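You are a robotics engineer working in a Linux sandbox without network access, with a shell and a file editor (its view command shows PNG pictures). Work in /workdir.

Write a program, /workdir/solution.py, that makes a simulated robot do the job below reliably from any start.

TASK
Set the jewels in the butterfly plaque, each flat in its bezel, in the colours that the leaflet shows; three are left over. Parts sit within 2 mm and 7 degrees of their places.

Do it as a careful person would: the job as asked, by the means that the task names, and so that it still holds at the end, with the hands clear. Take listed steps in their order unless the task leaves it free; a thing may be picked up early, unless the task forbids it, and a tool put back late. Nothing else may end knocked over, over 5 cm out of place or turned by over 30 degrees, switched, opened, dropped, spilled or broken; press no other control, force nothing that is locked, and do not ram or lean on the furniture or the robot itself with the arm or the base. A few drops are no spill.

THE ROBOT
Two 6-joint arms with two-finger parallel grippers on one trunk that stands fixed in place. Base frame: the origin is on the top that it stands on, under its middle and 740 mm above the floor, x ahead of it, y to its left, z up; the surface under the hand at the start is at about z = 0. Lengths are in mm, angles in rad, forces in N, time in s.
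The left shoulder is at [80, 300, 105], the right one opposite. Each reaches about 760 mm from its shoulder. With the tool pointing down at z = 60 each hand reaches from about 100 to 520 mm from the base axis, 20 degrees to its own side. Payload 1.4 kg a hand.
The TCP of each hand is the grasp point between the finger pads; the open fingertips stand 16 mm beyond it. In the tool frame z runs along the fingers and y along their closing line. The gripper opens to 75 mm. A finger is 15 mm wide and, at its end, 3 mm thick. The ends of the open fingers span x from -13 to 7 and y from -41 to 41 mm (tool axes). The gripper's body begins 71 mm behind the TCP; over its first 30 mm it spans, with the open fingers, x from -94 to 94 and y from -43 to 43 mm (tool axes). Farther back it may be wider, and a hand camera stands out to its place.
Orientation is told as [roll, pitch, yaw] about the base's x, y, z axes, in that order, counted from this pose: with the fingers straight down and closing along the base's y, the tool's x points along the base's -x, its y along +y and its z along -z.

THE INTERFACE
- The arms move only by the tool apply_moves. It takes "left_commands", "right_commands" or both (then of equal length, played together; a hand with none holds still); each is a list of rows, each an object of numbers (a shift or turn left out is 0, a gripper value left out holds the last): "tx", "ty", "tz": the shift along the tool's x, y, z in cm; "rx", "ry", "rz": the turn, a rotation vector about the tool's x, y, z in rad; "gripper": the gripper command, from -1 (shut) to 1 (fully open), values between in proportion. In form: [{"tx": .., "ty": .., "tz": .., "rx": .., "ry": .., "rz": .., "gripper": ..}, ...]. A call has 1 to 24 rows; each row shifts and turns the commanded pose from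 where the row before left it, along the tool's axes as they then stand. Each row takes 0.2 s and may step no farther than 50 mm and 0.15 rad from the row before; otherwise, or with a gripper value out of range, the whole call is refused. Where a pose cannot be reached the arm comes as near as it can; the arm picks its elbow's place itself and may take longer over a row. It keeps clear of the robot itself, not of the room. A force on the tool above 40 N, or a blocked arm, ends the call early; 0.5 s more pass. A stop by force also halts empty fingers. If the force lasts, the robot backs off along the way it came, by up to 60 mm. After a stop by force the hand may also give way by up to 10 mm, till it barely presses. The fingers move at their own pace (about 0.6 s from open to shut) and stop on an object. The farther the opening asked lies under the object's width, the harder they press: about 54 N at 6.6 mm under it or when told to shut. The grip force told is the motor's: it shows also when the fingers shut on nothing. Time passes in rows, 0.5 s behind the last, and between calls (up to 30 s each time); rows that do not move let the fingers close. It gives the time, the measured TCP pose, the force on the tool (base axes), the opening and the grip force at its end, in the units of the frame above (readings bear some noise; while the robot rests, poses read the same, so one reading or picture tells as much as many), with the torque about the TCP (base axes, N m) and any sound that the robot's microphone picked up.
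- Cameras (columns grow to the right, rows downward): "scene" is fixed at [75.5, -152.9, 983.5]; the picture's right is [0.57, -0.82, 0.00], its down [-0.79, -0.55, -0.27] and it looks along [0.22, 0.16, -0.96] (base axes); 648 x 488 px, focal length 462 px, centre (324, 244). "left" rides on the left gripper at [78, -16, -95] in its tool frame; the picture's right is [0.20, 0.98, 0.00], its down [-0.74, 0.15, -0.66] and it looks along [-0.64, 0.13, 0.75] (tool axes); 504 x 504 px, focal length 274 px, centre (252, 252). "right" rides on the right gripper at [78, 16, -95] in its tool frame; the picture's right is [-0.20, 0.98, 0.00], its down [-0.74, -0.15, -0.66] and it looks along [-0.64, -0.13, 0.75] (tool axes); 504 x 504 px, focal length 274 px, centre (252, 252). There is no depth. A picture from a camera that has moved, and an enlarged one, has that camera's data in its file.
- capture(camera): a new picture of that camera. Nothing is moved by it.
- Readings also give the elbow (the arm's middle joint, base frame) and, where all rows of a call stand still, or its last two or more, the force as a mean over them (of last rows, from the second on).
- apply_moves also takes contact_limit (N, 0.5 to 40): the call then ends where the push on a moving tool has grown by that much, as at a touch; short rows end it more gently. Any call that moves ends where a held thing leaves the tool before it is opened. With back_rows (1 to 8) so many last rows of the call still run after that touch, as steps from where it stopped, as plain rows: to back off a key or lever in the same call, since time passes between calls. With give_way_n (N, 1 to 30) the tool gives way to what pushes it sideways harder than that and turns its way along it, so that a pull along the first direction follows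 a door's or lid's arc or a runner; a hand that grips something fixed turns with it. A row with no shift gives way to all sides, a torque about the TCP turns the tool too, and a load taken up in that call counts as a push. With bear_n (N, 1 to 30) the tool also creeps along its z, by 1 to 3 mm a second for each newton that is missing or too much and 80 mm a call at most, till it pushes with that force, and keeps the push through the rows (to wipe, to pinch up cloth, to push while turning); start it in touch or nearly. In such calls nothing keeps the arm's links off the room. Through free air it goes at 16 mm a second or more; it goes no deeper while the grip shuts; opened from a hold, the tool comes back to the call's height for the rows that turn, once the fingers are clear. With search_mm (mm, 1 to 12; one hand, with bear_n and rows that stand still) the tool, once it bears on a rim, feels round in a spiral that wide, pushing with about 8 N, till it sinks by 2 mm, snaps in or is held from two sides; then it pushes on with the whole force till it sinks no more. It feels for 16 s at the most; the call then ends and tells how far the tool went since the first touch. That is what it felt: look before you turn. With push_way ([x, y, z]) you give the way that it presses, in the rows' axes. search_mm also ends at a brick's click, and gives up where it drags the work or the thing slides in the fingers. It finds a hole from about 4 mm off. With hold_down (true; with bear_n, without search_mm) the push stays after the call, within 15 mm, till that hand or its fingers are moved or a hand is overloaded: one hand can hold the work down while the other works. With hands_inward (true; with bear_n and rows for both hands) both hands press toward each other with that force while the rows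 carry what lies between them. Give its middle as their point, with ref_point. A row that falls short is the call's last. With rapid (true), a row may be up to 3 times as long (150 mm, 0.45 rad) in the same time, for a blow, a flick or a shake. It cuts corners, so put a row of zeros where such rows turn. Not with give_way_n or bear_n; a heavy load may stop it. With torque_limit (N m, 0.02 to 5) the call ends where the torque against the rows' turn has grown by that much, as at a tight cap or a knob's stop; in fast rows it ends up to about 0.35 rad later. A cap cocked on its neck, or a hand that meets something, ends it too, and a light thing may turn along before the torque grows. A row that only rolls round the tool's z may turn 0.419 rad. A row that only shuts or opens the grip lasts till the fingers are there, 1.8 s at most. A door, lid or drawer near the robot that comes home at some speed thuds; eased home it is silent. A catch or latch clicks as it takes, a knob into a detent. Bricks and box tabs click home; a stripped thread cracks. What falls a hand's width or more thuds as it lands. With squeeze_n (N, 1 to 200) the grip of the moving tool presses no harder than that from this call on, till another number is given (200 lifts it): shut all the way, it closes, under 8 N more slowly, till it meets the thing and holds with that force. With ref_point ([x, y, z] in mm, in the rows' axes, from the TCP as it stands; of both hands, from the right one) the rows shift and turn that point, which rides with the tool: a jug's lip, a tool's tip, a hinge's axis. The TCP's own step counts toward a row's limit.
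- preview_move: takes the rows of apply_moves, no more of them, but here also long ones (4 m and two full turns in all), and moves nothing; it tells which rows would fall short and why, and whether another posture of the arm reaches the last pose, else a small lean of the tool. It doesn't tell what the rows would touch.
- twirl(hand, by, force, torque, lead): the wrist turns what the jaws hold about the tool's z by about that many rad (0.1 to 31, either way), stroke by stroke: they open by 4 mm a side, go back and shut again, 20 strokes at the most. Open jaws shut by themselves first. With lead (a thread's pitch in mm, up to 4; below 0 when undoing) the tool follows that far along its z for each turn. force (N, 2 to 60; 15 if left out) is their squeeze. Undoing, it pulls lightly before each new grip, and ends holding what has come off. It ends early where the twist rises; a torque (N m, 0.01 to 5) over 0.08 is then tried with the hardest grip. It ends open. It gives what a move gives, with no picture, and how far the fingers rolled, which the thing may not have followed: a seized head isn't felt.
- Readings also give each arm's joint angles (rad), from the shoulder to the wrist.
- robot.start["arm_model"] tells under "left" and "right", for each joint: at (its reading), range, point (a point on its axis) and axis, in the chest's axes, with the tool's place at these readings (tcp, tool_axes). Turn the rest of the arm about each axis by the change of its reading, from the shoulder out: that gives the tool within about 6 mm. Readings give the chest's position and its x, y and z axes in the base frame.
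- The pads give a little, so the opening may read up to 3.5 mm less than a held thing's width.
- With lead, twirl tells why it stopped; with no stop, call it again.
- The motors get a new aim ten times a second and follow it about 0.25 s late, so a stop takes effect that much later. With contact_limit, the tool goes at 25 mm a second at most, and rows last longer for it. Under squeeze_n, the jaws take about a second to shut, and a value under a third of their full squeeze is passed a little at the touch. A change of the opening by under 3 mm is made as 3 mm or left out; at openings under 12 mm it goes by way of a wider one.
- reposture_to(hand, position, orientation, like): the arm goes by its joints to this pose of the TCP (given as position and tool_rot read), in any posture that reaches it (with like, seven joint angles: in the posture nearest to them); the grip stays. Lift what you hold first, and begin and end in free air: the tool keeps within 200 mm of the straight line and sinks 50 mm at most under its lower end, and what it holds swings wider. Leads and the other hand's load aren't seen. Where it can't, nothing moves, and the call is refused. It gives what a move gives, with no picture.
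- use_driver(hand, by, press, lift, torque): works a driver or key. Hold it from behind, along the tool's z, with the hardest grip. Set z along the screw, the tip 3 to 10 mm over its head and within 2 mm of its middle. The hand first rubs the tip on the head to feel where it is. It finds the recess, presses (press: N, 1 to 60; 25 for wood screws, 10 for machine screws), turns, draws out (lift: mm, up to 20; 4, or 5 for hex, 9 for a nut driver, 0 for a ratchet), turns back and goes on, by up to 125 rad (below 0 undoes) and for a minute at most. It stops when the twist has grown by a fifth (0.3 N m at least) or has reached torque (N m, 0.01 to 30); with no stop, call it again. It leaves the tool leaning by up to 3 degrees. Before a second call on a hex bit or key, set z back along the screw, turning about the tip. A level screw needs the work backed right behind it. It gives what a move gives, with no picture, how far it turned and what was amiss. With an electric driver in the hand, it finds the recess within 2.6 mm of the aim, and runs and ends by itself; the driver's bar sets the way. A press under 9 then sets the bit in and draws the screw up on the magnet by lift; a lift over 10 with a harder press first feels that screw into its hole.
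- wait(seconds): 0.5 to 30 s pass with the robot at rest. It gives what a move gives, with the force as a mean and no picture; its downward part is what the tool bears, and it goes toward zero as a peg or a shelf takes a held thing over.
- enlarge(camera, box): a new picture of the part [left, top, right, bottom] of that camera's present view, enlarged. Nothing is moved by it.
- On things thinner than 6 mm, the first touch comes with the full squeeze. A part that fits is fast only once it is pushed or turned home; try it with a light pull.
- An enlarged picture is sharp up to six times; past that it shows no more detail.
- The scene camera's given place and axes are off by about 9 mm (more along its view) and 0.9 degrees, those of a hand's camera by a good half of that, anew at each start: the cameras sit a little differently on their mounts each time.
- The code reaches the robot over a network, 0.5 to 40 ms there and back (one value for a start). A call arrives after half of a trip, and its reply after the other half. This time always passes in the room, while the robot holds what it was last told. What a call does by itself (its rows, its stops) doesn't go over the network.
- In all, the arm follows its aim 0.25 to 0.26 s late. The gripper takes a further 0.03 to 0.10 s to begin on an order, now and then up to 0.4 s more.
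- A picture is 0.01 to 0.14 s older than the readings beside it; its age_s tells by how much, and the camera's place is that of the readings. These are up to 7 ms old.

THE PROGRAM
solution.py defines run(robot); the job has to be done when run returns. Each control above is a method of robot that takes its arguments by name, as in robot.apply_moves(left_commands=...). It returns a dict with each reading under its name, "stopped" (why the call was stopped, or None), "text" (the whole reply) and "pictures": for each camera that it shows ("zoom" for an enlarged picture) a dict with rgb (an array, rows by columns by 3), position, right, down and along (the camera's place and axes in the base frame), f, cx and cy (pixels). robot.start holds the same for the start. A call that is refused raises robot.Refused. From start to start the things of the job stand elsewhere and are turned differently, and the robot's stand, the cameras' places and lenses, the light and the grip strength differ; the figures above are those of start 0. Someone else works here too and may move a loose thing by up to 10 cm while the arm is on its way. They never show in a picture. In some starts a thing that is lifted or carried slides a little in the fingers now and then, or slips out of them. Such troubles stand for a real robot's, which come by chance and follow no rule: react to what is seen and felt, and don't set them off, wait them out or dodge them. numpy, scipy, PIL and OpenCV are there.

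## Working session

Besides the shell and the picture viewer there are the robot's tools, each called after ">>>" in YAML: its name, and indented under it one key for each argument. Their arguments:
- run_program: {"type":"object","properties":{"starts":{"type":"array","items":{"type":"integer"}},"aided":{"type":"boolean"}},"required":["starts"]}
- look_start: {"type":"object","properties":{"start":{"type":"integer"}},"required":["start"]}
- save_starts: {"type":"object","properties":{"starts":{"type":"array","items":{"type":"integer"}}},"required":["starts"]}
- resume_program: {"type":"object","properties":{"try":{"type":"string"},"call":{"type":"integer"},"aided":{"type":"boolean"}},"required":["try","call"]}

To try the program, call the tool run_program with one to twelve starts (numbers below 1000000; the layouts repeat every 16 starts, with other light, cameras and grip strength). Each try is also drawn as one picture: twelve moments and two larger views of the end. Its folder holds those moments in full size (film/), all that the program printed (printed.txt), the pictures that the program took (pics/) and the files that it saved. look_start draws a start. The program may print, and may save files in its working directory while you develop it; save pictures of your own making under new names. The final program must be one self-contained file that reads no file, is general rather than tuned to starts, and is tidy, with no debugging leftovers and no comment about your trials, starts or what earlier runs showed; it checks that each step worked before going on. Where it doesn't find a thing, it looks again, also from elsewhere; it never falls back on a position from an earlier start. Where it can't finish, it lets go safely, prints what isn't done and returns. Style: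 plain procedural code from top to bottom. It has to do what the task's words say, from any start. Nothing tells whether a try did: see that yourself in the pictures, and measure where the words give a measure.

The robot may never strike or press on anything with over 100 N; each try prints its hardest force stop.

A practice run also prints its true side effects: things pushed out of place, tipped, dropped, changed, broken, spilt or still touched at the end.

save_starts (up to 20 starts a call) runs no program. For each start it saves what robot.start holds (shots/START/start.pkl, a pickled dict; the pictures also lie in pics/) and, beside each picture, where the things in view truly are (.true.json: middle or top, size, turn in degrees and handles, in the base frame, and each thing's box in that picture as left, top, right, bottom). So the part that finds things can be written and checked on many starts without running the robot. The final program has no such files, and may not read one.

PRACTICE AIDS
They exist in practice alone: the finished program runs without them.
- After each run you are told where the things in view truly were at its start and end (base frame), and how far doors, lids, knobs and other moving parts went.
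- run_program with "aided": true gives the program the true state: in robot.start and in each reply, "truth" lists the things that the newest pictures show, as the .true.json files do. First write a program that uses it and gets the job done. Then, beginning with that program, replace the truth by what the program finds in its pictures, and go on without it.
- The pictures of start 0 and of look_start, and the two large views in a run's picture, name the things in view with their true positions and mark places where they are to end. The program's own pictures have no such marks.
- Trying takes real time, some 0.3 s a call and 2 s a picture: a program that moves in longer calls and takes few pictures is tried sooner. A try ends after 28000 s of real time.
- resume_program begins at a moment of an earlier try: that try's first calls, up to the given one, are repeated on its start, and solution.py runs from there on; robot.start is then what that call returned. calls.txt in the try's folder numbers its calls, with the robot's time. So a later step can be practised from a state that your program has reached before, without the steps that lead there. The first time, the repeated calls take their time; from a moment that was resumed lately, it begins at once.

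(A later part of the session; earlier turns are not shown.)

```bash
cd /workdir; ls -R runs/002_start3 | head -60; head -c 4000 runs/002_start3/printed.txt; cat runs/002_start3/calls.txt
```

```text
runs/002_start3:
calls.txt
film
film.png
pics
printed.txt
solution.py

runs/002_start3/film:
00_0s.png
01_0s.png
02_0s.png
03_0s.png
04_0s.png
05_0s.png
06_2s.png
07_2s.png
08_2s.png
09_2s.png
10_2s.png
11_2s.png

runs/002_start3/pics:
000_left.json
000_left.png
000_right.json
000_right.png
000_scene.json
000_scene.png
001_zoom.json
001_zoom.png
002_zoom.json
002_zoom.png
003_zoom.json
003_zoom.png
004_zoom.json
004_zoom.png
005_zoom.json
005_zoom.png
006_zoom.json
006_zoom.png
007_zoom.json
007_zoom.png
009_left.json
009_left.png
2.31 times; it has an f, cx and cy of its own
{'position': array([-73.1,   7.3, 939.4]), 'right': array([-0.0203, -0.9998,  0.    ]), 'down': array([-0.9314,  0.0189, -0.3635]), 'along': array([ 0.3634, -0.0074, -0.9316]), 'f': 1551.5, 'cx': 449.0, 'cy': 564.7, 'age_s': 0.099, 'rgb': (488, 648, 3)}
{'position': array([-73.1,   7.3, 939.4]), 'right': array([-0.0203, -0.9998,  0.    ]), 'down': array([-0.9314,  0.0189, -0.3635]), 'along': array([ 0.3634, -0.0074, -0.9316]), 'f': 3848.8, 'cx': 117.3, 'cy': 1142.5, 'age_s': 0.082, 'rgb': (488, 648, 3)}
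{'position': array([-73.1,   7.3, 939.4]), 'right': array([-0.0203, -0.9998,  0.    ]), 'down': array([-0.9314,  0.0189, -0.3635]), 'along': array([ 0.3634, -0.0074, -0.9316]), 'f': 1817.5, 'cx': 443.3, 'cy': 173.5, 'age_s': 0.122, 'rgb': (488, 648, 3)}
{'position': array([-73.1,   7.3, 939.4]), 'right': array([-0.0203, -0.9998,  0.    ]), 'down': array([-0.9314,  0.0189, -0.3635]), 'along': array([ 0.3634, -0.0074, -0.9316]), 'f': 1635.7, 'cx': -20.0, 'cy': 253.8, 'age_s': 0.096, 'rgb': (488, 648, 3)}
{'position': array([317.9, 281.1, 219. ]), 'right': array([-0.2043,  0.9789, -0.002 ]), 'down': array([0.7499, 0.1578, 0.6425]), 'along': array([ 0.6292,  0.1297, -0.7663]), 'f': 547.5, 'cx': 244.0, 'cy': 504.0, 'age_s': 0.043, 'rgb': (504, 504, 3)}
{'position': array([317.9, 281.1, 219. ]), 'right': array([-0.2043,  0.9789, -0.002 ]), 'down': array([0.7499, 0.1578, 0.6425]), 'along': array([ 0.6292,  0.1297, -0.7663]), 'f': 273.7, 'cx': 252.0, 'cy': 252.0, 'age_s': 0.04, 'rgb': (504, 504, 3)}
{'position': array([317.9, 281.1, 219. ]), 'right': array([-0.2043,  0.9789, -0.002 ]), 'down': array([0.7499, 0.1578, 0.6425]), 'along': array([ 0.6292,  0.1297, -0.7663]), 'f': 273.7, 'cx': 252.0, 'cy': 252.0, 'age_s': 0.047, 'rgb': (504, 504, 3)}
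t: 1.8
left_position: [394.0, 295.7, 121.8]
left_tool_rot: [-0.005, 0.019, 0.002]
left_wrist_force: [-0.6, 0.6, 0.4]
left_mean force: [-0.02, 0.22, -0.05]
left_moment: [-0.03, -0.02, -0.01]
left_width: 0.0
left_gripper_force: 39.3
left_joint angles: [0.009, 0.433, 0.0, 1.314, 1.414, 1.564, 0.009]
left_elbow: [191.0, 299.1, 344.9]
right_position: [397.5, -295.7, 124.5]
right_tool_rot: [0.007, 0.016, -0.007]
right_wrist_force: [-0.3, 0.6, 1.1]
right_mean force: [-0.15, -0.09, 0.21]
right_moment: [0.04, 0.0, 0.0]
right_width: 22.1
right_gripper_force: 0.0
right_joint angles: [0.007, 0.445, 0.0, 1.285, 1.429, 1.564, 0.014]
right_elbow: [193.7, -299.2, 343.0]
left joints allow a turn about the tool's z of: [2.094, -2.094]
right joints allow a turn about the tool's z of: [2.094, -2.094]
chest position: [0.0, -0.1, 105.2]
chest axes: [[1.0, 0.0, 0.0], [0.0, 1.0, 0.0], [0.0, 0.0, 1.0]]
dict_keys(['stopped', 'text', 't', 'left_position', 'left_tool_rot', 'left_wrist_force', 'left_mean force', 'left_moment', 'left_width', 'left_gripper_force', 'left_joint angles', 'left_elbow', 'right_position', 'right_tool_rot', 'right_wrist_force', 'right_mean force', 'right_moment', 'right_width', 'right_gripper_force', 'right_joint angles', 'right_elbow', "left joints allow a turn about the tool's z of", "right joints allow a turn about the tool's z of", 'chest position', 'chest axes', 'truth', 'pictures']) dict_keys([])
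taken
dict_keys(['stopped', 'text', 'taken', 'truth', 'pictures']) dict_keys(['left'])
right hand would fall short: row 1 (row 1: joint 4 at its end (1 is at the shoulder); short by 132.0 mm and 0.0 rad; no clear posture reaches the last pose from here; it does with the tool turned by [0.192, -0.192, 0.0] rad about the base axes)
dict_keys(['stopped', 'text', 'right hand would fall short', 'truth', 'pictures'])
[{'name': 'butterfly plaque', 'centre': [240.0, 63.0, 12.0], 'size': [270.0, 200.0, 24.0], 'yaw': -84.0, 'tilt': 0, 'foot_top_z': [0.0, 24.0]}, {'name': 'yellow round jewel', 'centre': [318.0, 273.0, 12.0], 'size': [21.0, 21.0, 16.0], 'yaw': -9.0, 'tilt': 0, 'foot_top_z': [4.0, 20.0]}, {'name': 'red oblong jewel', 'centre': [192.0, -168.0, 12.0], 's1 0.1 s enlarge
2 0.1 s enlarge
3 0.1 s enlarge
4 0.2 s enlarge
5 0.2 s enlarge
6 0.2 s enlarge
7 0.3 s enlarge
8 1.8 s apply_moves
9 1.9 s capture
10 1.9 s preview_move
```

```bash
cd /workdir; python3 -c "
import cv2,numpy as np
a=[cv2.imread(f'runs/002_start3/pics/00{i}_zoom.png') for i in range(1,5)]
cv2.imwrite('tmp/a.png',np.vstack([np.hstack(a[:2]),np.hstack(a[2:])]))
a=[cv2.imread(f'runs/002_start3/pics/{i}.png') for i in ['005_zoom','009_left']]
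cv2.imwrite('tmp/b.png',np.hstack(a))
"
```

```text
(no output)
```

View /workdir/tmp/a.png

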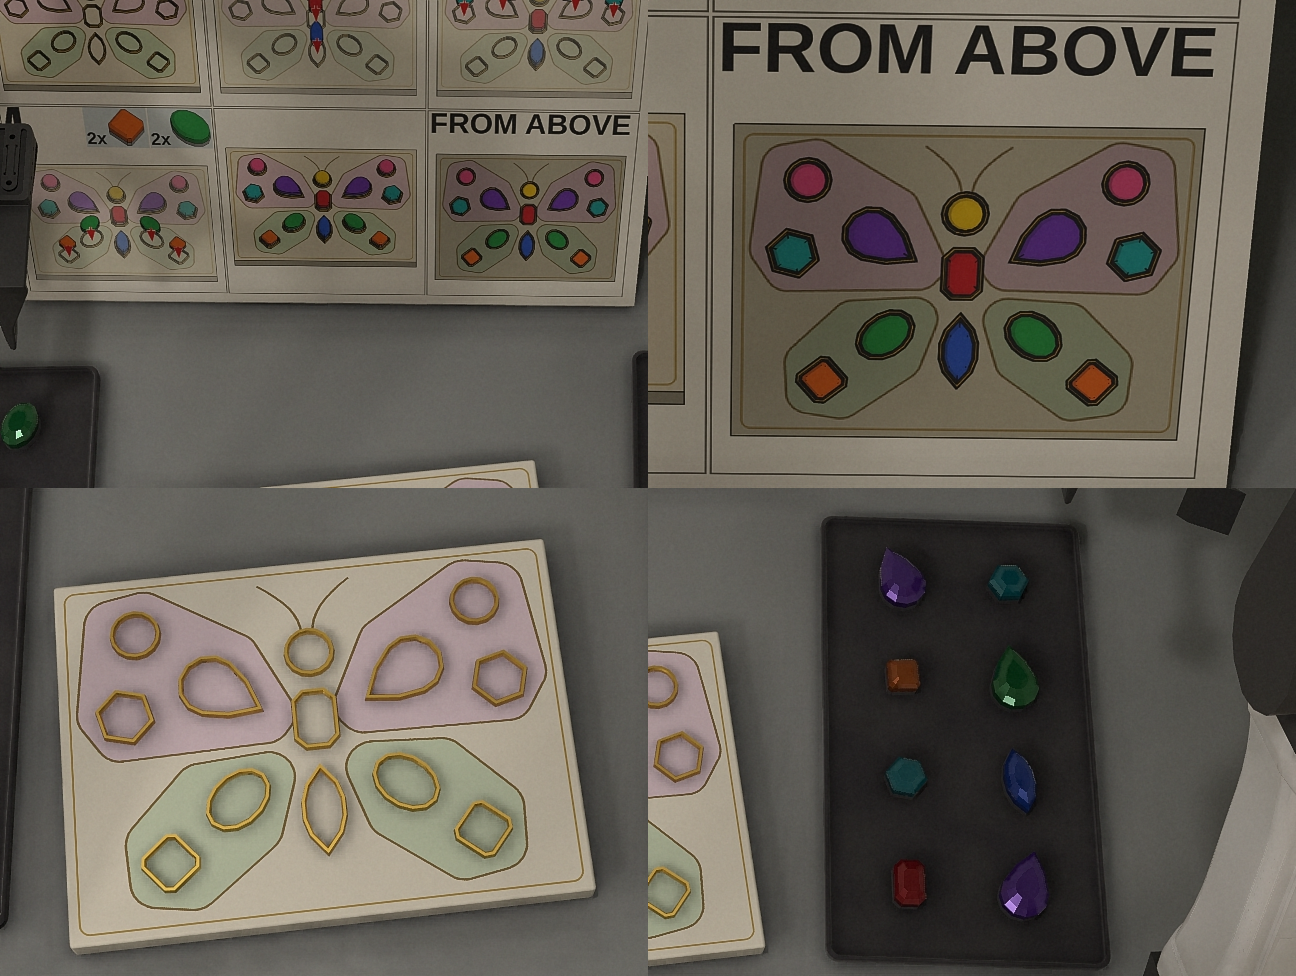

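View /workdir/tmp/b.png

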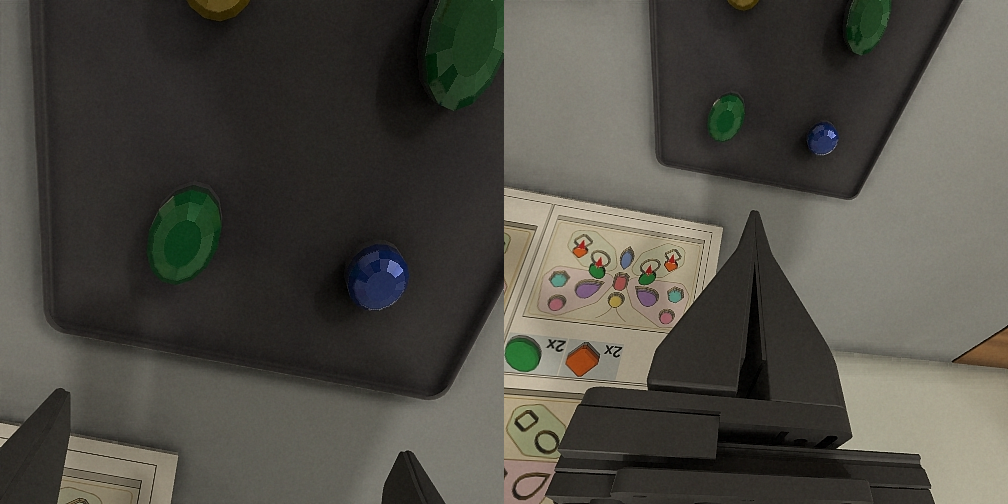

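View /workdir/runs/002_start3/film.png

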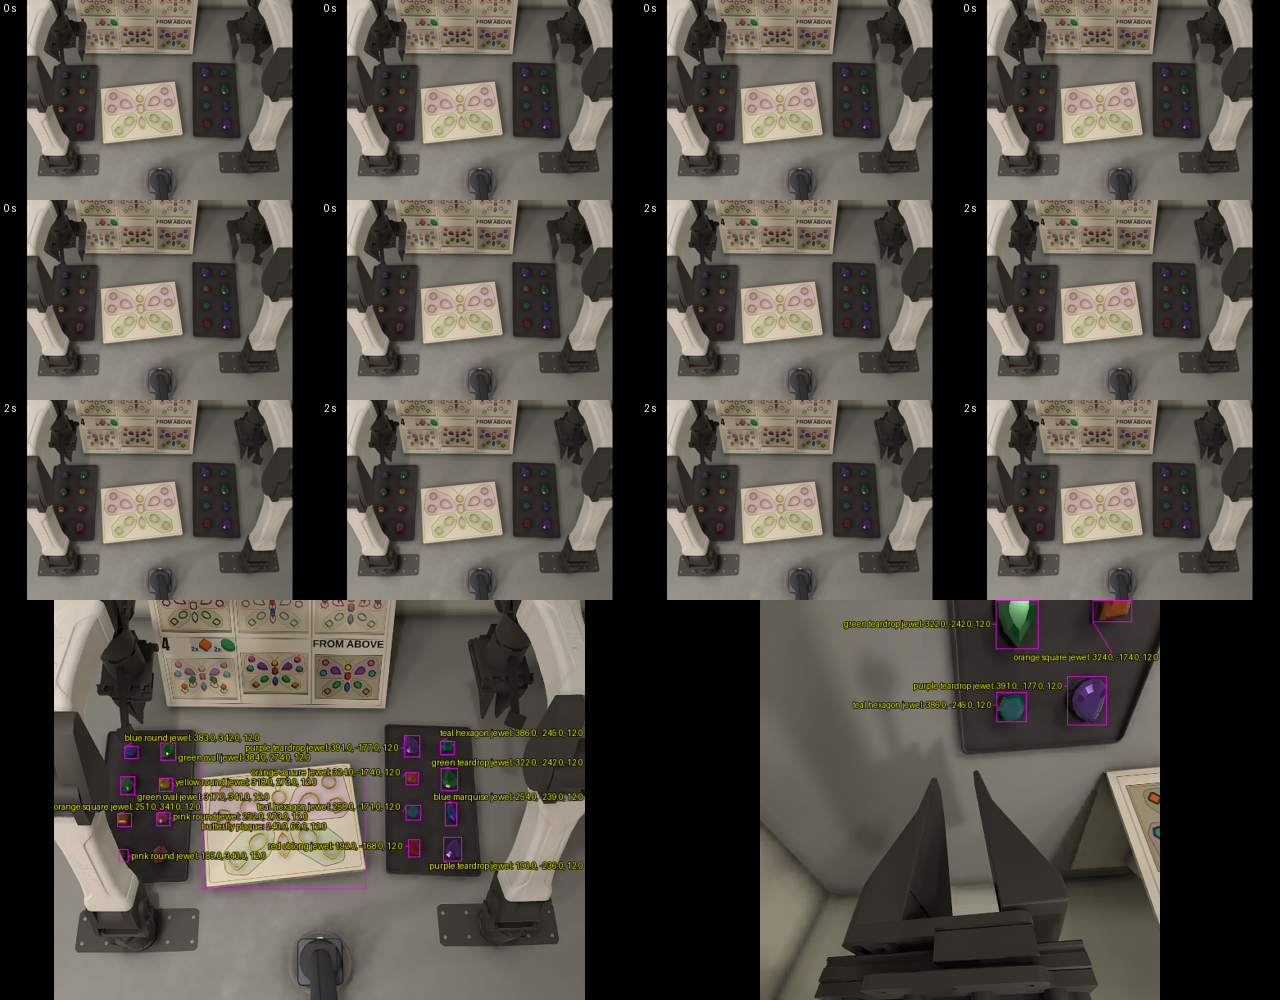

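```bash
cd /workdir; mkdir -p dev; cat > dev/base.py <<'EOF'
import numpy as np, pickle, time
from scipy.spatial.transform import Rotation as Rot
R0=np.diag([-1.,1.,-1.])
def pose(p,R):
    T=np.eye(4); T[:3,:3]=R; T[:3,3]=p; return T
def rpy_pose(p,rpy): return pose(p,Rot.from_euler('xyz',rpy).as_matrix()@R0)
def read_pose(r,h): return rpy_pose(r[h+'_position'],r[h+'_tool_rot'])
def inv(T): return pose(-T[:3,:3].T@T[:3,3],T[:3,:3].T)
def rows_between(A,B,step=30,turn=0.12,n=None):
    rv=Rot.from_matrix(A[:3,:3].T@B[:3,:3]).as_rotvec()
    d=B[:3,3]-A[:3,3]
    if n is None: n=max(1,int(np.ceil(max(np.linalg.norm(d)/step,np.linalg.norm(rv)/turn))))
    rows=[];R=A[:3,:3]
    for i in range(n):
        t=R.T@d/n/10; r=rv/n
        rows.append(dict(tx=float(t[0]),ty=float(t[1]),tz=float(t[2]),rx=float(r[0]),ry=float(r[1]),rz=float(r[2])))
        R=R@Rot.from_rotvec(r).as_matrix()
    return rows
LOG=[]
def strip(r): return {k:v for k,v in r.items() if k not in('text',)}
class Arm:
    def __init__(s,robot,h):
        s.robot=robot;s.h=h;s.C=read_pose(robot.start,h);s.r=robot.start
    def go(s,T,step=30,turn=0.12,grip=None,n=None,tag='',still=0,**kw):
        rows=rows_between(s.C,T,step,turn,n)+[{} for i in range(still)]
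        if grip is not None: rows[0]['gripper']=grip
        for i in range(0,len(rows),24):
            s.r=s.robot.apply_moves(**{s.h+'_commands':rows[i:i+24]},**kw)
        s.C=T.copy()
        LOG.append(dict(kind='move',h=s.h,C=T.copy(),r=strip(s.r),tag=tag))
        M=read_pose(s.r,s.h)
        print(tag,s.h,'t',s.r['t'],'cmd',T[:3,3].round(1),'err',(M[:3,3]-T[:3,3]).round(1),np.degrees(Rot.from_matrix(M[:3,:3]@T[:3,:3].T).as_rotvec()).round(2),'F',s.r[s.h+'_wrist_force'],s.r['stopped'] or '', s.r.get(s.h+' hand fell short',''))
        return s.r
    def pic(s,box=None,tag='',cam=None):
        cam=cam or s.h
        r=s.robot.capture(camera=cam) if box is None else s.robot.enlarge(camera=cam,box=box)
        p=list(r['pictures'].values())[0]
        LOG.append(dict(kind='pic',h=s.h,cam=cam,pic=p,r=strip(s.r),C=s.C.copy(),tag=tag,truth=r.get('truth')))
        return p
def save(robot): pickle.dump(dict(start=robot.start,log=LOG),open('log.pkl','wb'))
EOF
cat > dev/e1.py <<'EOF'
def run(robot):
    L=Arm(robot,'left')
    L.go(rpy_pose([300,200,150],[0,0,0]),tag='a')
    print(L.r['text'])
    L.go(L.C,tag='still',n=2); L.go(L.C,tag='still',n=2)
    robot.wait(seconds=2); L.go(L.C,tag='still',n=2)
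    for ax in range(3):
        for d in [1]*8+[-1]*16+[1]*8:
            T=L.C.copy();T[ax,3]+=d;L.go(T,tag='s%d'%ax)
    for p,rpy in [([290,70,200],[0,0,0]),([290,70,200],[0,0.3,0]),([260,70,150],[0,0.5,0]),([300,120,110],[0,0,0]),([300,20,110],[0,0,0]),([230,20,110],[0,0,0]),([230,120,110],[0,0,0]),
                  ([240,100,70],[0,0,0]),([240,100,70],[0,0,-0.8]),([240,30,70],[0,0,-1.6]),([240,30,150],[0,0,-1.6]),([240,30,150],[0,0,-2.6]),([240,100,150],[0,0,0.8]),([200,100,70],[0,0,0.8])]:
        L.go(rpy_pose(p,rpy),tag='v'); L.pic(); L.pic([126,0,378,252])
    save(robot)
EOF
cat dev/base.py dev/e1.py > solution.py
```

```text
(no output)
```

>>> run_program:
  starts: [3]

```text
start 3: the program ran to its end; ended at 98 s after 144 calls; force stops 0; side effects: none; picture: runs/003_start3/film.png
truly, at the start (base frame, mm): butterfly plaque middle [240.0, 63.0, 12.0], turned -84.0 degrees; yellow round jewel middle [318.0, 273.0, 12.0], turned -9.0 degrees; red oblong jewel middle [192.0, -168.0, 12.0], turned -2.0 degrees; blue marquise jewel middle [254.0, -239.0, 12.0], turned 9.0 degrees; purple teardrop jewel middle [190.0, -236.0, 12.0], turned -19.0 degrees; pink round jewel middle [252.0, 273.0, 12.0], turned -25.0 degrees; teal hexagon jewel middle [258.0, -171.0, 12.0], turned 17.0 degrees; green oval jewel middle [317.0, 341.0, 12.0], turned 13.0 degrees; orange square jewel middle [251.0, 341.0, 12.0], turned 1.0 degrees; purple teardrop jewel middle [391.0, -177.0, 12.0], turned 19.0 degrees; pink round jewel middle [185.0, 340.0, 12.0], turned 4.0 degrees; teal hexagon jewel middle [386.0, -245.0, 12.0], turned 31.0 degrees; green oval jewel middle [384.0, 274.0, 12.0], turned -20.0 degrees; orange square jewel middle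 [324.0, -174.0, 12.0], turned 1.0 degrees; blue round jewel middle [383.0, 342.0, 12.0], turned -1.0 degrees; green teardrop jewel middle [322.0, -242.0, 12.0], turned 4.0 degrees
truly, at the end (base frame, mm): butterfly plaque middle [239.0, 63.0, 12.0], turned -84.0 degrees; yellow round jewel middle [318.0, 273.0, 12.0], turned -9.0 degrees; red oblong jewel middle [192.0, -168.0, 12.0], turned -2.0 degrees; blue marquise jewel middle [254.0, -239.0, 12.0], turned 9.0 degrees; purple teardrop jewel middle [190.0, -236.0, 12.0], turned -19.0 degrees; teal hexagon jewel middle [258.0, -171.0, 12.0], turned 17.0 degrees; green oval jewel middle [317.0, 341.0, 12.0], turned 13.0 degrees; purple teardrop jewel middle [391.0, -177.0, 12.0], turned 19.0 degrees; teal hexagon jewel middle [386.0, -245.0, 12.0], turned 31.0 degrees; green oval jewel middle [384.0, 274.0, 12.0], turned -20.0 degrees; orange square jewel middle [324.0, -174.0, 12.0], turned 1.0 degrees; green teardrop jewel middle [322.0, -242.0, 12.0], turned 4.0 degrees; jewel tray middle [289.0, -207.0, 5.0], turned -93.0 degrees; pink oval jewel middle [186.0, 272.0, 12.0], turned -10.0 degrees; jewel tray middle [284.0, 307.0, 5.0], turned -89.0 degrees; blue round jewel middle [383.0, 342.0, 12.0], turned -1.0 degrees
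0. 200. 144.] err [-0.6 -2.   0.1] [-0.11  0.4   0.  ] F [0.6, -0.6, -0.1]  
s2 left t 71.2 cmd [300. 200. 143.] err [-0.6 -1.9  1.1] [-0.11  0.4   0.  ] F [0.9, -0.1, 0.3]  
s2 left t 71.9 cmd [300. 200. 142.] err [-0.9 -1.6  1.1] [-0.11  0.4   0.  ] F [1.1, -1.0, 1.7]  
s2 left t 72.7 cmd [300. 200. 143.] err [-0.8 -1.4  0.1] [-0.11  0.4   0.  ] F [0.4, -0.2, 0.3]  
s2 left t 73.4 cmd [300. 200. 144.] err [-1.  -1.6 -0.8] [-0.11  0.4   0.  ] F [-0.7, -0.2, -1.0]  
s2 left t 74.1 cmd [300. 200. 145.] err [-1.1 -1.7 -1.7] [-0.11  0.4   0.  ] F [0.4, 0.3, -0.6]  
s2 left t 74.9 cmd [300. 200. 146.] err [-1.1 -1.4 -2.4] [-0.11  0.52  0.  ] F [-1.0, 0.6, -0.8]  
s2 left t 75.6 cmd [300. 200. 147.] err [-1.1 -1.4 -3. ] [-0.11  0.52  0.  ] F [-0.2, -0.4, -1.4]  
s2 left t 76.4 cmd [300. 200. 148.] err [-1.4 -1.6 -3.3] [0.   0.52 0.  ] F [0.0, -0.6, -1.1]  
s2 left t 77.1 cmd [300. 200. 149.] err [-1.4 -1.8 -3.2] [-0.11  0.4   0.  ] F [-0.2, -0.4, -0.6]  
s2 left t 77.8 cmd [300. 200. 150.] err [-1.7 -1.8 -4. ] [0.   0.52 0.  ] F [-0.8, 0.9, -1.6]  
v left t 79.0 cmd [290.  70. 200.] err [  0.5  64.2 -25.9] [-0.52  0.   -0.17] F [-0.6, 0.9, -0.7]  
v left t 79.8 cmd [290.  70. 200.] err [  0.7  64.  -25.9] [ -0.54 -17.3   -0.09] F [-0.3, -0.3, 1.5]  
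v left t 80.8 cmd [260.  70. 150.] err [ 18.3  63.  -27.6] [  0.02 -17.82   0.11] F [-0.1, -0.2, 0.0]  
v left t 82.4 cmd [300. 120. 110.] err [ 29.   57.6 -18.8] [ -0.37 -16.39   0.11] F [0.7, -1.4, 0.0]  
v left t 83.8 cmd [300.  20. 110.] err [ 28.7  61.8 -18.7] [ -0.49 -16.9    0.09] F [-1.5, 1.4, -0.4]  
v left t 85.0 cmd [230.  20. 110.] err [ 33.6  59.3 -40.8] [ -0.13 -16.5   -0.13] F [2.0, -0.8, 0.2]  
v left t 86.5 cmd [230. 120. 110.] err [ 36.1  60.3 -39.4] [  0.13 -17.13   0.13] F [1.4, -1.1, 0.5]  
v left t 87.5 cmd [240. 100.  70.] err [ 47.3  63.  -30.1] [ -0.25 -17.7    0.18] F [0.0, -0.1, 1.2]  
v left t 89.5 cmd [240. 100.  70.] err [ 66.8  49.6 -24.7] [ -3.29 -22.7    2.36] F [3.4, -0.4, 1.2]  
v left t 91.5 cmd [240.  30.  70.] err [ 56.3  64.9 -21.6] [  0.19 -21.21   0.55] F [2.2, 1.4, 3.8]  
v left t 92.7 cmd [240.  30. 150.] err [ 23.3  64.6 -41.3] [  0.88 -17.51  -0.04] F [0.3, 0.4, -0.1]  
v left t 95.2 cmd [240.  30. 150.] err [ 20.6  60.  -38.8] [ -0.13 -16.77   0.42] F [1.3, -1.5, 0.3]  
v left t 97.5 cmd [240. 100. 150.] err [ 20.2  -0.3 -36.9] [-20.54  -7.76 135.13] F [0.1, -0.3, 0.3]  
v left t 98.3 cmd [200. 100.  70.] err [62.3 -3.2 38.7] [-20.77  -7.77 135.04] F [-0.8, -0.7, 0.3]
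```

```bash
cd /workdir; ls runs/; ls runs/003*; cat runs/003*/printed.txt | cut -c1-150
```

```text
002_start3
003_start3
calls.txt
film
film.png
log.pkl
pics
printed.txt
solution.py
a left t 1.6 cmd [300. 200. 150.] err [ 5.8 -1.2 -3.1] [-0.52  0.12 -0.23] F [0.2, -0.7, 0.2]  
t: 1.6
left_position: [305.8, 198.8, 146.9]
left_tool_rot: [-0.009, 0.002, -0.004]
left_wrist_force: [0.2, -0.7, 0.2]
left_moment: [0.01, -0.02, 0.02]
left_width: 75.0
left_gripper_force: 0.2
left_joint angles: [0.332, 0.134, 0.0, 1.595, 1.41, 1.562, 0.328]
left_elbow: [111.9, 281.9, 367.1]
right_position: [397.4, -295.7, 124.5]
right_tool_rot: [0.007, 0.016, -0.007]
right_wrist_force: [0.9, -0.1, 0.0]
right_moment: [-0.01, 0.03, -0.01]
right_width: 75.0
right_gripper_force: 0.0
right_joint angles: [0.007, 0.445, 0.0, 1.285, 1.429, 1.564, 0.014]
right_elbow: [193.7, -299.2, 343.0]
left joints allow a turn about the tool's z of: [2.443, -1.745]
chest position: [0.0, -0.1, 105.2]
chest axes: [[1.0, 0.0, 0.0], [0.0, 1.0, 0.0], [0.0, 0.0, 1.0]]
still left t 2.5 cmd [300. 200. 150.] err [ 5.7 -1.4 -3.2] [-0.52  0.12 -0.23] F [1.1, 0.7, 1.1]  
still left t 3.4 cmd [300. 200. 150.] err [ 5.6 -1.4 -3.2] [-0.52  0.12 -0.23] F [0.3, -0.2, 1.2]  
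still left t 6.9 cmd [300. 200. 150.] err [ 5.4 -1.4 -3.2] [-0.52  0.12 -0.29] F [0.9, 0.6, 1.3]  
s0 left t 7.6 cmd [301. 200. 150.] err [ 4.4 -1.4 -3.2] [-0.52  0.12 -0.29] F [1.6, -0.9, 0.1]  
s0 left t 8.4 cmd [302. 200. 150.] err [ 2.7 -1.  -3.1] [-0.4   0.29 -0.23] F [0.6, 0.2, 0.3]  
s0 left t 9.1 cmd [303. 200. 150.] err [ 1.6 -0.8 -3. ] [-0.4   0.4  -0.23] F [0.0, 0.0, -0.1]  
s0 left t 9.8 cmd [304. 200. 150.] err [ 0.9 -0.5 -3.1] [-0.17  0.17 -0.23] F [0.8, 0.2, -0.2]  
s0 left t 10.6 cmd [305. 200. 150.] err [-0.2  0.  -3. ] [-0.17  0.29 -0.11] F [0.2, -0.5, -0.4]  
s0 left t 11.3 cmd [306. 200. 150.] err [-1.5 -0.4 -2.8] [-0.17  0.29 -0.23] F [-0.6, -0.3, -0.9]  
s0 left t 12.1 cmd [307. 200. 150.] err [-0.7 -0.1 -1. ] [-0.29  0.   -0.06] F [-1.6, 0.1, -0.6]  
s0 left t 12.8 cmd [308. 200. 150.] err [-1.2 -1.2 -0.4] [-0.29 -0.23 -0.23] F [-1.3, 1.8, -0.7]  
s0 left t 13.6 cmd [307. 200. 150.] err [-0.2 -1.4 -0.4] [-0.4  -0.23 -0.23] F [-0.5, -0.6, 0.1]  
s0 left t 14.3 cmd [306. 200. 150.] err [ 0.7 -1.3 -0.4] [-0.4  -0.23 -0.23] F [-0.2, -0.2, -0.1]  
s0 left t 15.0 cmd [305. 200. 150.] err [ 1.7 -1.4 -0.4] [-0.4  -0.23 -0.23] F [0.2, 0.9, 0.6]  
s0 left t 15.8 cmd [304. 200. 150.] err [ 2.3 -1.3 -0.3] [-0.29 -0.11 -0.17] F [1.1, 0.0, -0.8]  
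s0 left t 16.5 cmd [303. 200. 150.] err [ 3.2 -1.3 -0.6] [-0.29 -0.11 -0.17] F [1.2, 0.5, -0.1]  
s0 left t 17.2 cmd [302. 200. 150.] err [ 2.7 -1.2 -0.3] [-0.29 -0.11 -0.17] F [1.4, -0.9, 0.5]  
s0 left t 18.0 cmd [301. 200. 150.] err [ 3.  -1.3 -0.1] [-0.29 -0.11 -0.17] F [0.6, 0.2, 0.2]  
s0 left t 18.7 cmd [300. 200. 150.] err [ 1.9 -0.7 -0.9] [-0.29  0.   -0.17] F [1.1, -0.1, 0.9]  
s0 left t 19.5 cmd [299. 200. 150.] err [ 1.8 -0.3 -0.5] [-0.29  0.   -0.17] F [0.7, 0.6, 1.2]  
s0 left t 20.2 cmd [298. 200. 150.] err [ 1.8  0.2 -1.2] [-0.17  0.17 -0.17] F [1.2, -0.2, -0.7]  
s0 left t 20.9 cmd [297. 200. 150.] err [ 1.8 -0.6 -1.3] [-0.17  0.17 -0.17] F [0.8, 0.1, -0.2]  
s0 left t 21.7 cmd [296. 200. 150.] err [ 1.3  0.1 -1.2] [-0.17  0.11 -0.17] F [1.3, -0.8, 0.6]  
s0 left t 22.4 cmd [295. 200. 150.] err [ 1.7  0.3 -0.8] [-0.29  0.12 -0.17] F [-0.1, 0.0, -0.1]  
s0 left t 23.1 cmd [294. 200. 150.] err [ 2.2  0.  -0.3] [-0.29  0.   -0.17] F [1.2, -0.1, -0.6]  
s0 left t 23.9 cmd [293. 200. 150.] err [ 1.4  0.3 -0.5] [-0.23  0.11 -0.17] F [1.9, -0.4, -0.1]  
s0 left t 24.6 cmd [292. 200. 150.] err [ 1.8 -0.4 -0.2] [-0.29  0.   -0.17] F [-0.2, -0.4, 0.2]  
s0 left t 25.4 cmd [293. 200. 150.] err [ 0.9 -0.3 -0.2] [-0.29  0.   -0.17] F [0.0, 0.2, 0.3]  
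s0 left t 26.1 cmd [294. 200. 150.] err [-0.1 -0.2 -0.1] [-0.29  0.11 -0.11] F [-0.1, 0.7, 0.2]  
s0 left t 26.9 cmd [295. 200. 150.] err [-1.   0.  -0.1] [-0.29  0.11 -0.11] F [-0.2, -0.3, -0.3]  
s0 left t 27.6 cmd [296. 200. 150.] err [-1.6  0.4 -0.2] [-0.29  0.11  0.  ] F [-0.4, 0.0, -0.7]  
s0 left t 28.3 cmd [297. 200. 150.] err [-2.7  0.  -0.2] [-0.29  0.   -0.11] F [-1.5, -0.2, 0.5]  
s0 left t 29.1 cmd [298. 200. 150.] err [-3.5  0.2 -0.5] [-0.23  0.11  0.  ] F [-1.4, 0.2, 0.8]  
s0 left t 29.8 cmd [299. 200. 150.] err [-3.7 -0.1 -0.7] [-0.23  0.23  0.  ] F [-0.3, 0.3, -0.8]  
s0 left t 30.5 cmd [300. 200. 150.] err [-2.3 -0.8 -0.2] [-0.29  0.    0.  ] F [-0.9, 1.4, -0.9]  
s1 left t 31.3 cmd [300. 201. 150.] err [-2.  -1.4 -0.2] [-0.29  0.    0.  ] F [-0.4, 0.7, -0.3]  
s1 left t 32.0 cmd [300. 202. 150.] err [-1.6 -1.7 -0.2] [-0.29  0.    0.  ] F [-0.1, 0.2, -0.4]  
s1 left t 32.8 cmd [300. 203. 150.] err [-1.6 -2.6 -0.2] [-0.29  0.    0.  ] F [-0.5, 0.1, -1.9]  
s1 left t 33.5 cmd [300. 204. 150.] err [-1.  -2.1 -0.2] [-0.29  0.    0.  ] F [-0.3, -0.6, 0.0]  
s1 left t 34.2 cmd [300. 205. 150.] err [-0.8 -2.7 -0.2] [-0.29  0.    0.  ] F [-1.5, 0.9, -0.8]  
s1 left t 35.0 cmd [300. 206. 150.] err [-0.7 -2.5 -0.2] [-0.29  0.    0.  ] F [-0.2, -0.9, 1.1]  
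s1 left t 35.7 cmd [300. 207. 150.] err [-0.4 -2.7 -0.2] [-0.29  0.    0.  ] F [-0.4, -1.3, 0.0]  
s1 left t 36.5 cmd [300. 208. 150.] err [ 0.3 -2.  -0.1] [-0.23  0.    0.  ] F [1.9, -1.2, 0.7]  
s1 left t 37.2 cmd [300. 207. 150.] err [-0.1 -2.  -0.1] [-0.23  0.   -0.11] F [-0.5, 0.1, -1.4]  
s1 left t 37.9 cmd [300. 206. 150.] err [-0.3 -1.3 -0.3] [-0.17  0.   -0.17] F [-0.4, 0.3, -0.6]  
s1 left t 38.7 cmd [300. 205. 150.] err [-0.3 -0.3 -0.3] [-0.29  0.   -0.17] F [-0.2, -0.4, -0.6]  
s1 left t 39.4 cmd [300. 204. 150.] err [-0.3  0.6 -0.3] [-0.29  0.   -0.17] F [-0.8, 0.1, -1.2]  
s1 left t 40.1 cmd [300. 203. 150.] err [-0.6  0.6 -0.1] [-0.29  0.   -0.11] F [-0.4, 0.2, -0.2]  
s1 left t 40.9 cmd [300. 202. 150.] err [-0.8  0.4 -0.1] [-0.29  0.   -0.17] F [-0.2, -0.2, 0.1]  
s1 left t 41.6 cmd [300. 201. 150.] err [-1.2  0.5 -0.2] [-0.29  0.   -0.17] F [-0.7, -0.7, 0.5]  
s1 left t 42.4 cmd [300. 200. 150.] err [-1.4  1.  -0.2] [-0.29  0.   -0.17] F [-0.8, -0.9, -0.6]  
s1 left t 43.1 cmd [300. 199. 150.] err [-1.7  0.9  0. ] [-0.29  0.   -0.17] F [0.6, -0.4, 0.1]  
s1 left t 43.9 cmd [300. 198. 150.] err [-2.3  0.5 -0.2] [-0.29  0.   -0.17] F [-1.3, 1.1, 0.1]  
s1 left t 44.6 cmd [300. 197. 150.] err [-2.3  0.8 -0.5] [-0.17  0.11 -0.17] F [-0.7, 0.1, 0.5]  
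s1 left t 45.3 cmd [300. 196. 150.] err [-1.7  0.8 -0.7] [-0.17  0.11 -0.17] F [-2.5, 0.3, -1.7]  
s1 left t 46.1 cmd [300. 195. 150.] err [-2.1  1.  -0.8] [-0.17  0.11 -0.17] F [-0.3, 1.3, -0.4]  
s1 left t 46.8 cmd [300. 194. 150.] err [-1.8  0.8 -1.3] [-0.23  0.23 -0.17] F [-0.6, 0.5, 0.6]  
s1 left t 47.5 cmd [300. 193. 150.] err [-1.8  1.1 -1.5] [-0.23  0.29 -0.17] F [-0.9, 0.7, -0.4]  
s1 left t 48.3 cmd [300. 192. 150.] err [-1.9  1.8 -1.5] [-0.23  0.29 -0.11] F [-0.9, 1.0, -1.0]  
s1 left t 49.0 cmd [300. 193. 150.] err [-2.1  0.3 -1.2] [-0.23  0.23 -0.11] F [-0.7, 0.0, -1.6]  
s1 left t 49.8 cmd [300. 194. 150.] err [-2.  -0.6 -1.2] [-0.23  0.23 -0.11] F [-1.0, 1.4, -0.6]  
s1 left t 50.5 cmd [300. 195. 150.] err [-1.6 -1.1 -1.3] [-0.17  0.17  0.  ] F [-1.0, -0.2, -0.4]  
s1 left t 51.2 cmd [300. 196. 150.] err [-1.6 -2.  -1.3] [-0.17  0.17  0.  ] F [-0.4, -0.4, 0.1]  
s1 left t 52.0 cmd [300. 197. 150.] err [-1.2 -1.6 -1.1] [-0.17  0.17  0.  ] F [-0.2, 0.1, -0.7]  
s1 left t 52.7 cmd [300. 198. 150.] err [-1.  -2.3 -1.1] [-0.17  0.17  0.  ] F [-0.8, -0.4, 0.0]  
s1 left t 53.5 cmd [300. 199. 150.] err [-0.7 -2.7 -1.1] [-0.17  0.17  0.  ] F [-0.7, 0.0, 0.0]  
s1 left t 54.2 cmd [300. 200. 150.] err [-0.3 -3.1 -1.3] [-0.17  0.17  0.  ] F [1.1, 0.3, 0.5]  
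s2 left t 54.9 cmd [300. 200. 151.] err [-0.3 -3.  -2.2] [-0.17  0.17  0.  ] F [-0.3, 0.5, -0.4]  
s2 left t 55.7 cmd [300. 200. 152.] err [-0.8 -2.8 -3.1] [-0.11  0.29  0.  ] F [0.0, -0.1, 0.1]  
s2 left t 56.4 cmd [300. 200. 153.] err [-0.8 -2.7 -4. ] [-0.11  0.29  0.  ] F [0.1, 0.3, -0.8]  
s2 left t 57.1 cmd [300. 200. 154.] err [-1.5 -2.  -4.5] [-0.11  0.52  0.  ] F [-0.4, -0.6, 0.1]  
s2 left t 57.9 cmd [300. 200. 155.] err [-1.9 -1.2 -4.8] [0.   0.57 0.  ] F [-0.2, -0.7, -1.1]  
s2 left t 58.6 cmd [300. 200. 156.] err [-1.4 -1.3 -3.6] [-0.11  0.4   0.  ] F [-0.2, 0.3, -0.6]  
s2 left t 59.4 cmd [300. 200. 157.] err [-1.3 -1.2 -3.5] [-0.11  0.4   0.  ] F [-1.2, -0.1, -0.9]  
s2 left t 60.1 cmd [300. 200. 158.] err [-0.9 -1.5 -4. ] [-0.11  0.23  0.  ] F [0.6, 1.2, -0.8]  
s2 left t 60.8 cmd [300. 200. 157.] err [-0.9 -1.5 -3. ] [-0.11  0.23  0.  ] F [-0.5, 0.0, -0.1]  
s2 left t 61.6 cmd [300. 200. 156.] err [-0.7 -1.6 -2. ] [-0.23  0.23  0.  ] F [0.5, -0.2, -0.4]  
s2 left t 62.3 cmd [300. 200. 155.] err [-0.7 -1.6 -1.1] [-0.23  0.23  0.  ] F [0.4, -0.3, 0.6]  
s2 left t 63.1 cmd [300. 200. 154.] err [-0.2 -1.7  0.2] [-0.23  0.11  0.  ] F [-0.3, -0.1, 0.8]  
s2 left t 63.8 cmd [300. 200. 153.] err [-0.8 -1.5 -0.4] [-0.11  0.23  0.  ] F [1.5, -1.2, 0.1]  
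s2 left t 64.5 cmd [300. 200. 152.] err [-0.9 -1.8  0.3] [-0.11  0.29  0.  ] F [0.3, -0.1, 0.5]  
s2 left t 65.3 cmd [300. 200. 151.] err [-1.1 -1.4 -0.2] [-0.11  0.4   0.  ] F [0.2, 0.1, -0.1]  
s2 left t 66.0 cmd [300. 200. 150.] err [-0.5 -1.7  0.2] [-0.11  0.23  0.  ] F [0.2, -0.5, -0.1]  
s2 left t 66.8 cmd [300. 200. 149.] err [-1.  -1.3 -0.2] [-0.11  0.4   0.  ] F [0.1, -0.5, 0.0]  
s2 left t 67.5 cmd [300. 200. 148.] err [-0.2 -1.5  0.7] [-0.11  0.17  0.11] F [0.4, 0.7, 0.7]  
s2 left t 68.2 cmd [300. 200. 147.] err [ 0.  -2.   0.8] [-0.23  0.11  0.  ] F [0.5, -1.1, 0.9]  
s2 left t 69.0 cmd [300. 200. 146.] err [-0.3 -2.1  0.4] [-0.11  0.17  0.  ] F [1.2, 0.3, 0.8]  
s2 left t 69.7 cmd [300. 200. 145.] err [-0.4 -2.2  1.1] [-0.11  0.29 -0.11] F [0.9, 0.4, 0.0]  
s2 left t 70.5 cmd [300. 200. 144.] err [-0.6 -2.   0.1] [-0.11  0.4   0.  ] F [0.6, -0.6, -0.1]  
s2 left t 71.2 cmd [300. 200. 143.] err [-0.6 -1.9  1.1] [-0.11  0.4   0.  ] F [0.9, -0.1, 0.3]  
s2 left t 71.9 cmd [300. 200. 142.] err [-0.9 -1.6  1.1] [-0.11  0.4   0.  ] F [1.1, -1.0, 1.7]  
s2 left t 72.7 cmd [300. 200. 143.] err [-0.8 -1.4  0.1] [-0.11  0.4   0.  ] F [0.4, -0.2, 0.3]  
s2 left t 73.4 cmd [300. 200. 144.] err [-1.  -1.6 -0.8] [-0.11  0.4   0.  ] F [-0.7, -0.2, -1.0]  
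s2 left t 74.1 cmd [300. 200. 145.] err [-1.1 -1.7 -1.7] [-0.11  0.4   0.  ] F [0.4, 0.3, -0.6]  
s2 left t 74.9 cmd [300. 200. 146.] err [-1.1 -1.4 -2.4] [-0.11  0.52  0.  ] F [-1.0, 0.6, -0.8]  
s2 left t 75.6 cmd [300. 200. 147.] err [-1.1 -1.4 -3. ] [-0.11  0.52  0.  ] F [-0.2, -0.4, -1.4]  
s2 left t 76.4 cmd [300. 200. 148.] err [-1.4 -1.6 -3.3] [0.   0.52 0.  ] F [0.0, -0.6, -1.1]  
s2 left t 77.1 cmd [300. 200. 149.] err [-1.4 -1.8 -3.2] [-0.11  0.4   0.  ] F [-0.2, -0.4, -0.6]  
s2 left t 77.8 cmd [300. 200. 150.] err [-1.7 -1.8 -4. ] [0.   0.52 0.  ] F [-0.8, 0.9, -1.6]  
v left t 79.0 cmd [290.  70. 200.] err [  0.5  64.2 -25.9] [-0.52  0.   -0.17] F [-0.6, 0.9, -0.7]  
v left t 79.8 cmd [290.  70. 200.] err [  0.7  64.  -25.9] [ -0.54 -17.3   -0.09] F [-0.3, -0.3, 1.5]  
v left t 80.8 cmd [260.  70. 150.] err [ 18.3  63.  -27.6] [  0.02 -17.82   0.11] F [-0.1, -0.2, 0.0]  
v left t 82.4 cmd [300. 120. 110.] err [ 29.   57.6 -18.8] [ -0.37 -16.39   0.11] F [0.7, -1.4, 0.0]  
v left t 83.8 cmd [300.  20. 110.] err [ 28.7  61.8 -18.7] [ -0.49 -16.9    0.09] F [-1.5, 1.4, -0.4]  
v left t 85.0 cmd [230.  20. 110.] err [ 33.6  59.3 -40.8] [ -0.13 -16.5   -0.13] F [2.0, -0.8, 0.2]  
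v left t 86.5 cmd [230. 120. 110.] err [ 36.1  60.3 -39.4] [  0.13 -17.13   0.13] F [1.4, -1.1, 0.5]  
v left t 87.5 cmd [240. 100.  70.] err [ 47.3  63.  -30.1] [ -0.25 -17.7    0.18] F [0.0, -0.1, 1.2]  
v left t 89.5 cmd [240. 100.  70.] err [ 66.8  49.6 -24.7] [ -3.29 -22.7    2.36] F [3.4, -0.4, 1.2]  
v left t 91.5 cmd [240.  30.  70.] err [ 56.3  64.9 -21.6] [  0.19 -21.21   0.55] F [2.2, 1.4, 3.8]  
v left t 92.7 cmd [240.  30. 150.] err [ 23.3  64.6 -41.3] [  0.88 -17.51  -0.04] F [0.3, 0.4, -0.1]  
v left t 95.2 cmd [240.  30. 150.] err [ 20.6  60.  -38.8] [ -0.13 -16.77   0.42] F [1.3, -1.5, 0.3]  
v left t 97.5 cmd [240. 100. 150.] err [ 20.2  -0.3 -36.9] [-20.54  -7.76 135.13] F [0.1, -0.3, 0.3]  
v left t 98.3 cmd [200. 100.  70.] err [62.3 -3.2 38.7] [-20.77  -7.77 135.04] F [-0.8, -0.7, 0.3]  
```

```bash
cd /workdir; cat > dev/k1.py <<'EOF'
import sys; sys.path.insert(0,'dev')
from base import *
np.set_printoptions(suppress=True,linewidth=150)
D=pickle.load(open('runs/003_start3/log.pkl','rb'))
m=D['start']['arm_model']['left']
def fk(q,m):
    T=np.eye(4)
    for i in range(7):
        if i==2: continue
        a=np.array(m['axis'][i]);a/=np.linalg.norm(a);p=np.array(m['point'][i])+[0,0,105]
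        R=Rot.from_rotvec(a*(q[i]-m['at'][i])).as_matrix()
        T=T@pose(p-R@p,R)
    return T@pose(np.array(m['tcp'])+[0,0,105],Rot.from_matrix(np.array(m['tool_axes']).T).as_matrix())
for e in D['log'][-45:]:
    if e['kind']=='move':
        r=e['r'];M=read_pose(r,'left');F=fk(r['left_joint angles'],m)
        print(r['left_joint angles'],(F[:3,3]-M[:3,3]).round(1),np.degrees(Rot.from_matrix(F[:3,:3]@M[:3,:3].T).as_rotvec()).round(2),[ (k,v) for k,v in r.items() if 'short' in k][:1])
    elif e['pic']['f']<300:
        p=e['pic'];Cm=pose(p['position'],np.array([p['right'],p['down'],p['along']]).T)
        X=inv(read_pose(e['r'],'left'))@Cm
        print('     cam',X[:3,3].round(1),Rot.from_matrix(X[:3,:3]).as_rotvec().round(4))
for h in ['left','right']:
  for s in [0,3,6]:
    m=pickle.load(open(f'shots/{s}/start.pkl','rb'))['arm_model'][h]
    print(h,s,fk([0,0,0,np.pi/2,np.pi/2,np.pi/2,0],m)[:3].round(3).tolist())
EOF
python3 dev/k1.py | cut -c1-260; python3 -c "
import cv2,numpy as np,glob
f=sorted(glob.glob('runs/003_start3/pics/*_left.png'))[1:]
a=[cv2.imread(x) for x in f]
cv2.imwrite('tmp/a.png',np.vstack([np.hstack([a[0],a[3],a[4]]),np.hstack([a[7],a[9],a[10]])]))
"
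```

```text
[0.344, 0.115, 0.0, 1.627, 1.407, 1.567, 0.342] [-0.3 -0.1  0.1] [-0.06 -0.04 -0.12] []
[0.344, 0.115, 0.0, 1.621, 1.412, 1.567, 0.342] [-0.2  0.1  0.4] [ 0.04  0.02 -0.12] []
[0.344, 0.117, 0.0, 1.62, 1.414, 1.567, 0.342] [-0.   0.1  0.1] [-0.02  0.07 -0.12] []
[0.541, 0.201, 0.0, 1.408, 1.529, 1.564, 0.538] [-0.2 -0.2 -0. ] [ 0.08  0.02 -0.01] []
     cam [ 77.8 -15.4 -95.8] [-0.6012 -0.4883  1.3035]
[0.541, 0.201, 0.0, 1.408, 1.527, 1.564, 0.538] [-0.  -0.2 -0.1] [ 0.02  0.04 -0.01] []
     cam [ 77.8 -15.2 -95.8] [-0.5998 -0.4879  1.3038]
[0.517, 0.295, 0.0, 1.545, 1.466, 1.477, 0.511] [-0.   0.4 -0.1] [-0.03  0.   -0.02] []
     cam [ 78.  -14.9 -95.8] [-0.5998 -0.4888  1.3027]
[0.431, 0.007, 0.0, 1.943, 0.93, 1.684, 0.419] [-0.4  0.  -0.6] [0.07 0.09 0.05] []
     cam [ 77.6 -15.5 -95.7] [-0.6007 -0.4874  1.3023]
[0.689, 0.201, 0.0, 1.724, 0.981, 1.751, 0.67] [ 0.5  0.3 -0.1] [ 0.02 -0.03  0.03] []
     cam [ 77.4 -15.3 -96. ] [-0.5993 -0.4879  1.303 ]
[0.836, 0.059, 0.0, 1.97, 0.913, 1.78, 0.813] [0.2 0.1 0.4] [-0.12 -0.01 -0.01] []
     cam [ 77.5 -14.7 -95.9] [-0.5993 -0.4881  1.3042]
[0.543, -0.204, 0.0, 2.211, 0.878, 1.726, 0.524] [-0.  -0.   0.4] [ 0.04  0.   -0.07] []
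     cam [ 77.4 -15.1 -95.8] [-0.6004 -0.4872  1.3041]
[0.557, -0.073, 0.0, 2.231, 0.717, 1.728, 0.538] [-0.3  0.1 -0.5] [-0.03  0.03 -0.08] []
     cam [ 77.6 -15.  -95.7] [-0.5993 -0.4893  1.3042]
[0.684, -0.033, 0.0, 2.196, 0.635, 1.78, -0.112] [-0.1  0.1  0. ] [ 0.06  0.   -0.07] []
     cam [ 78.1 -15.2 -95.6] [-0.6003 -0.4874  1.3039]
[0.958, 0.131, 0.0, 2.051, 0.745, 1.874, -0.665] [0.1 0.3 0.1] [0.03 0.04 0.01] []
     cam [ 78.9 -15.7 -96.2] [-0.599  -0.4872  1.3042]
[1.028, 0.049, 0.0, 1.88, 1.065, 1.84, -0.593] [-0.1  0.1 -0.3] [ 0.07 -0.01 -0.02] []
     cam [ 78.9 -15.8 -95.7] [-0.5987 -0.4877  1.3042]
[1.107, -0.073, 0.0, 2.025, 1.054, 1.831, -1.504] [-0.2 -0.3 -0.1] [-0.01 -0.   -0.05] []
     cam [ 78.7 -16.8 -95.8] [-0.5985 -0.4868  1.3037]
[1.075, -0.201, 0.0, 2.138, 1.054, 1.831, -2.047] [-0.4  0.1 -0.1] [ 0.03 -0.02  0.02] []
     cam [ 78.1 -17.2 -95.4] [-0.5978 -0.489   1.3033]
[1.073, -0.187, 0.0, 2.145, 1.028, 1.831, -2.053] [-0.2 -0.4 -0. ] [-0.07  0.02 -0.12] []
     cam [ 78.2 -17.  -95.6] [-0.5996 -0.4883  1.3047]
left 0 [[-1.0, 0.0, -0.0, 281.013], [0.0, 1.0, 0.0, 300.042], [0.0, 0.0, -1.0, 188.735]]
left 3 [[-1.0, 0.0, -0.0, 280.973], [0.0, 1.0, 0.0, 300.027], [0.0, 0.0, -1.0, 188.759]]
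left 6 [[-1.0, 0.0, -0.0, 281.06], [0.0, 1.0, -0.0, 299.99], [0.0, -0.0, -1.0, 188.68]]
right 0 [[-1.0, -0.0, 0.0, 281.063], [-0.0, 1.0, 0.0, -299.997], [-0.0, 0.0, -1.0, 188.759]]
right 3 [[-1.0, -0.0, -0.0, 280.991], [-0.0, 1.0, -0.0, -299.973], [0.0, -0.0, -1.0, 188.703]]
right 6 [[-1.0, -0.0, 0.0, 281.019], [-0.0, 1.0, 0.0, -300.007], [-0.0, 0.0, -1.0, 188.738]]
```

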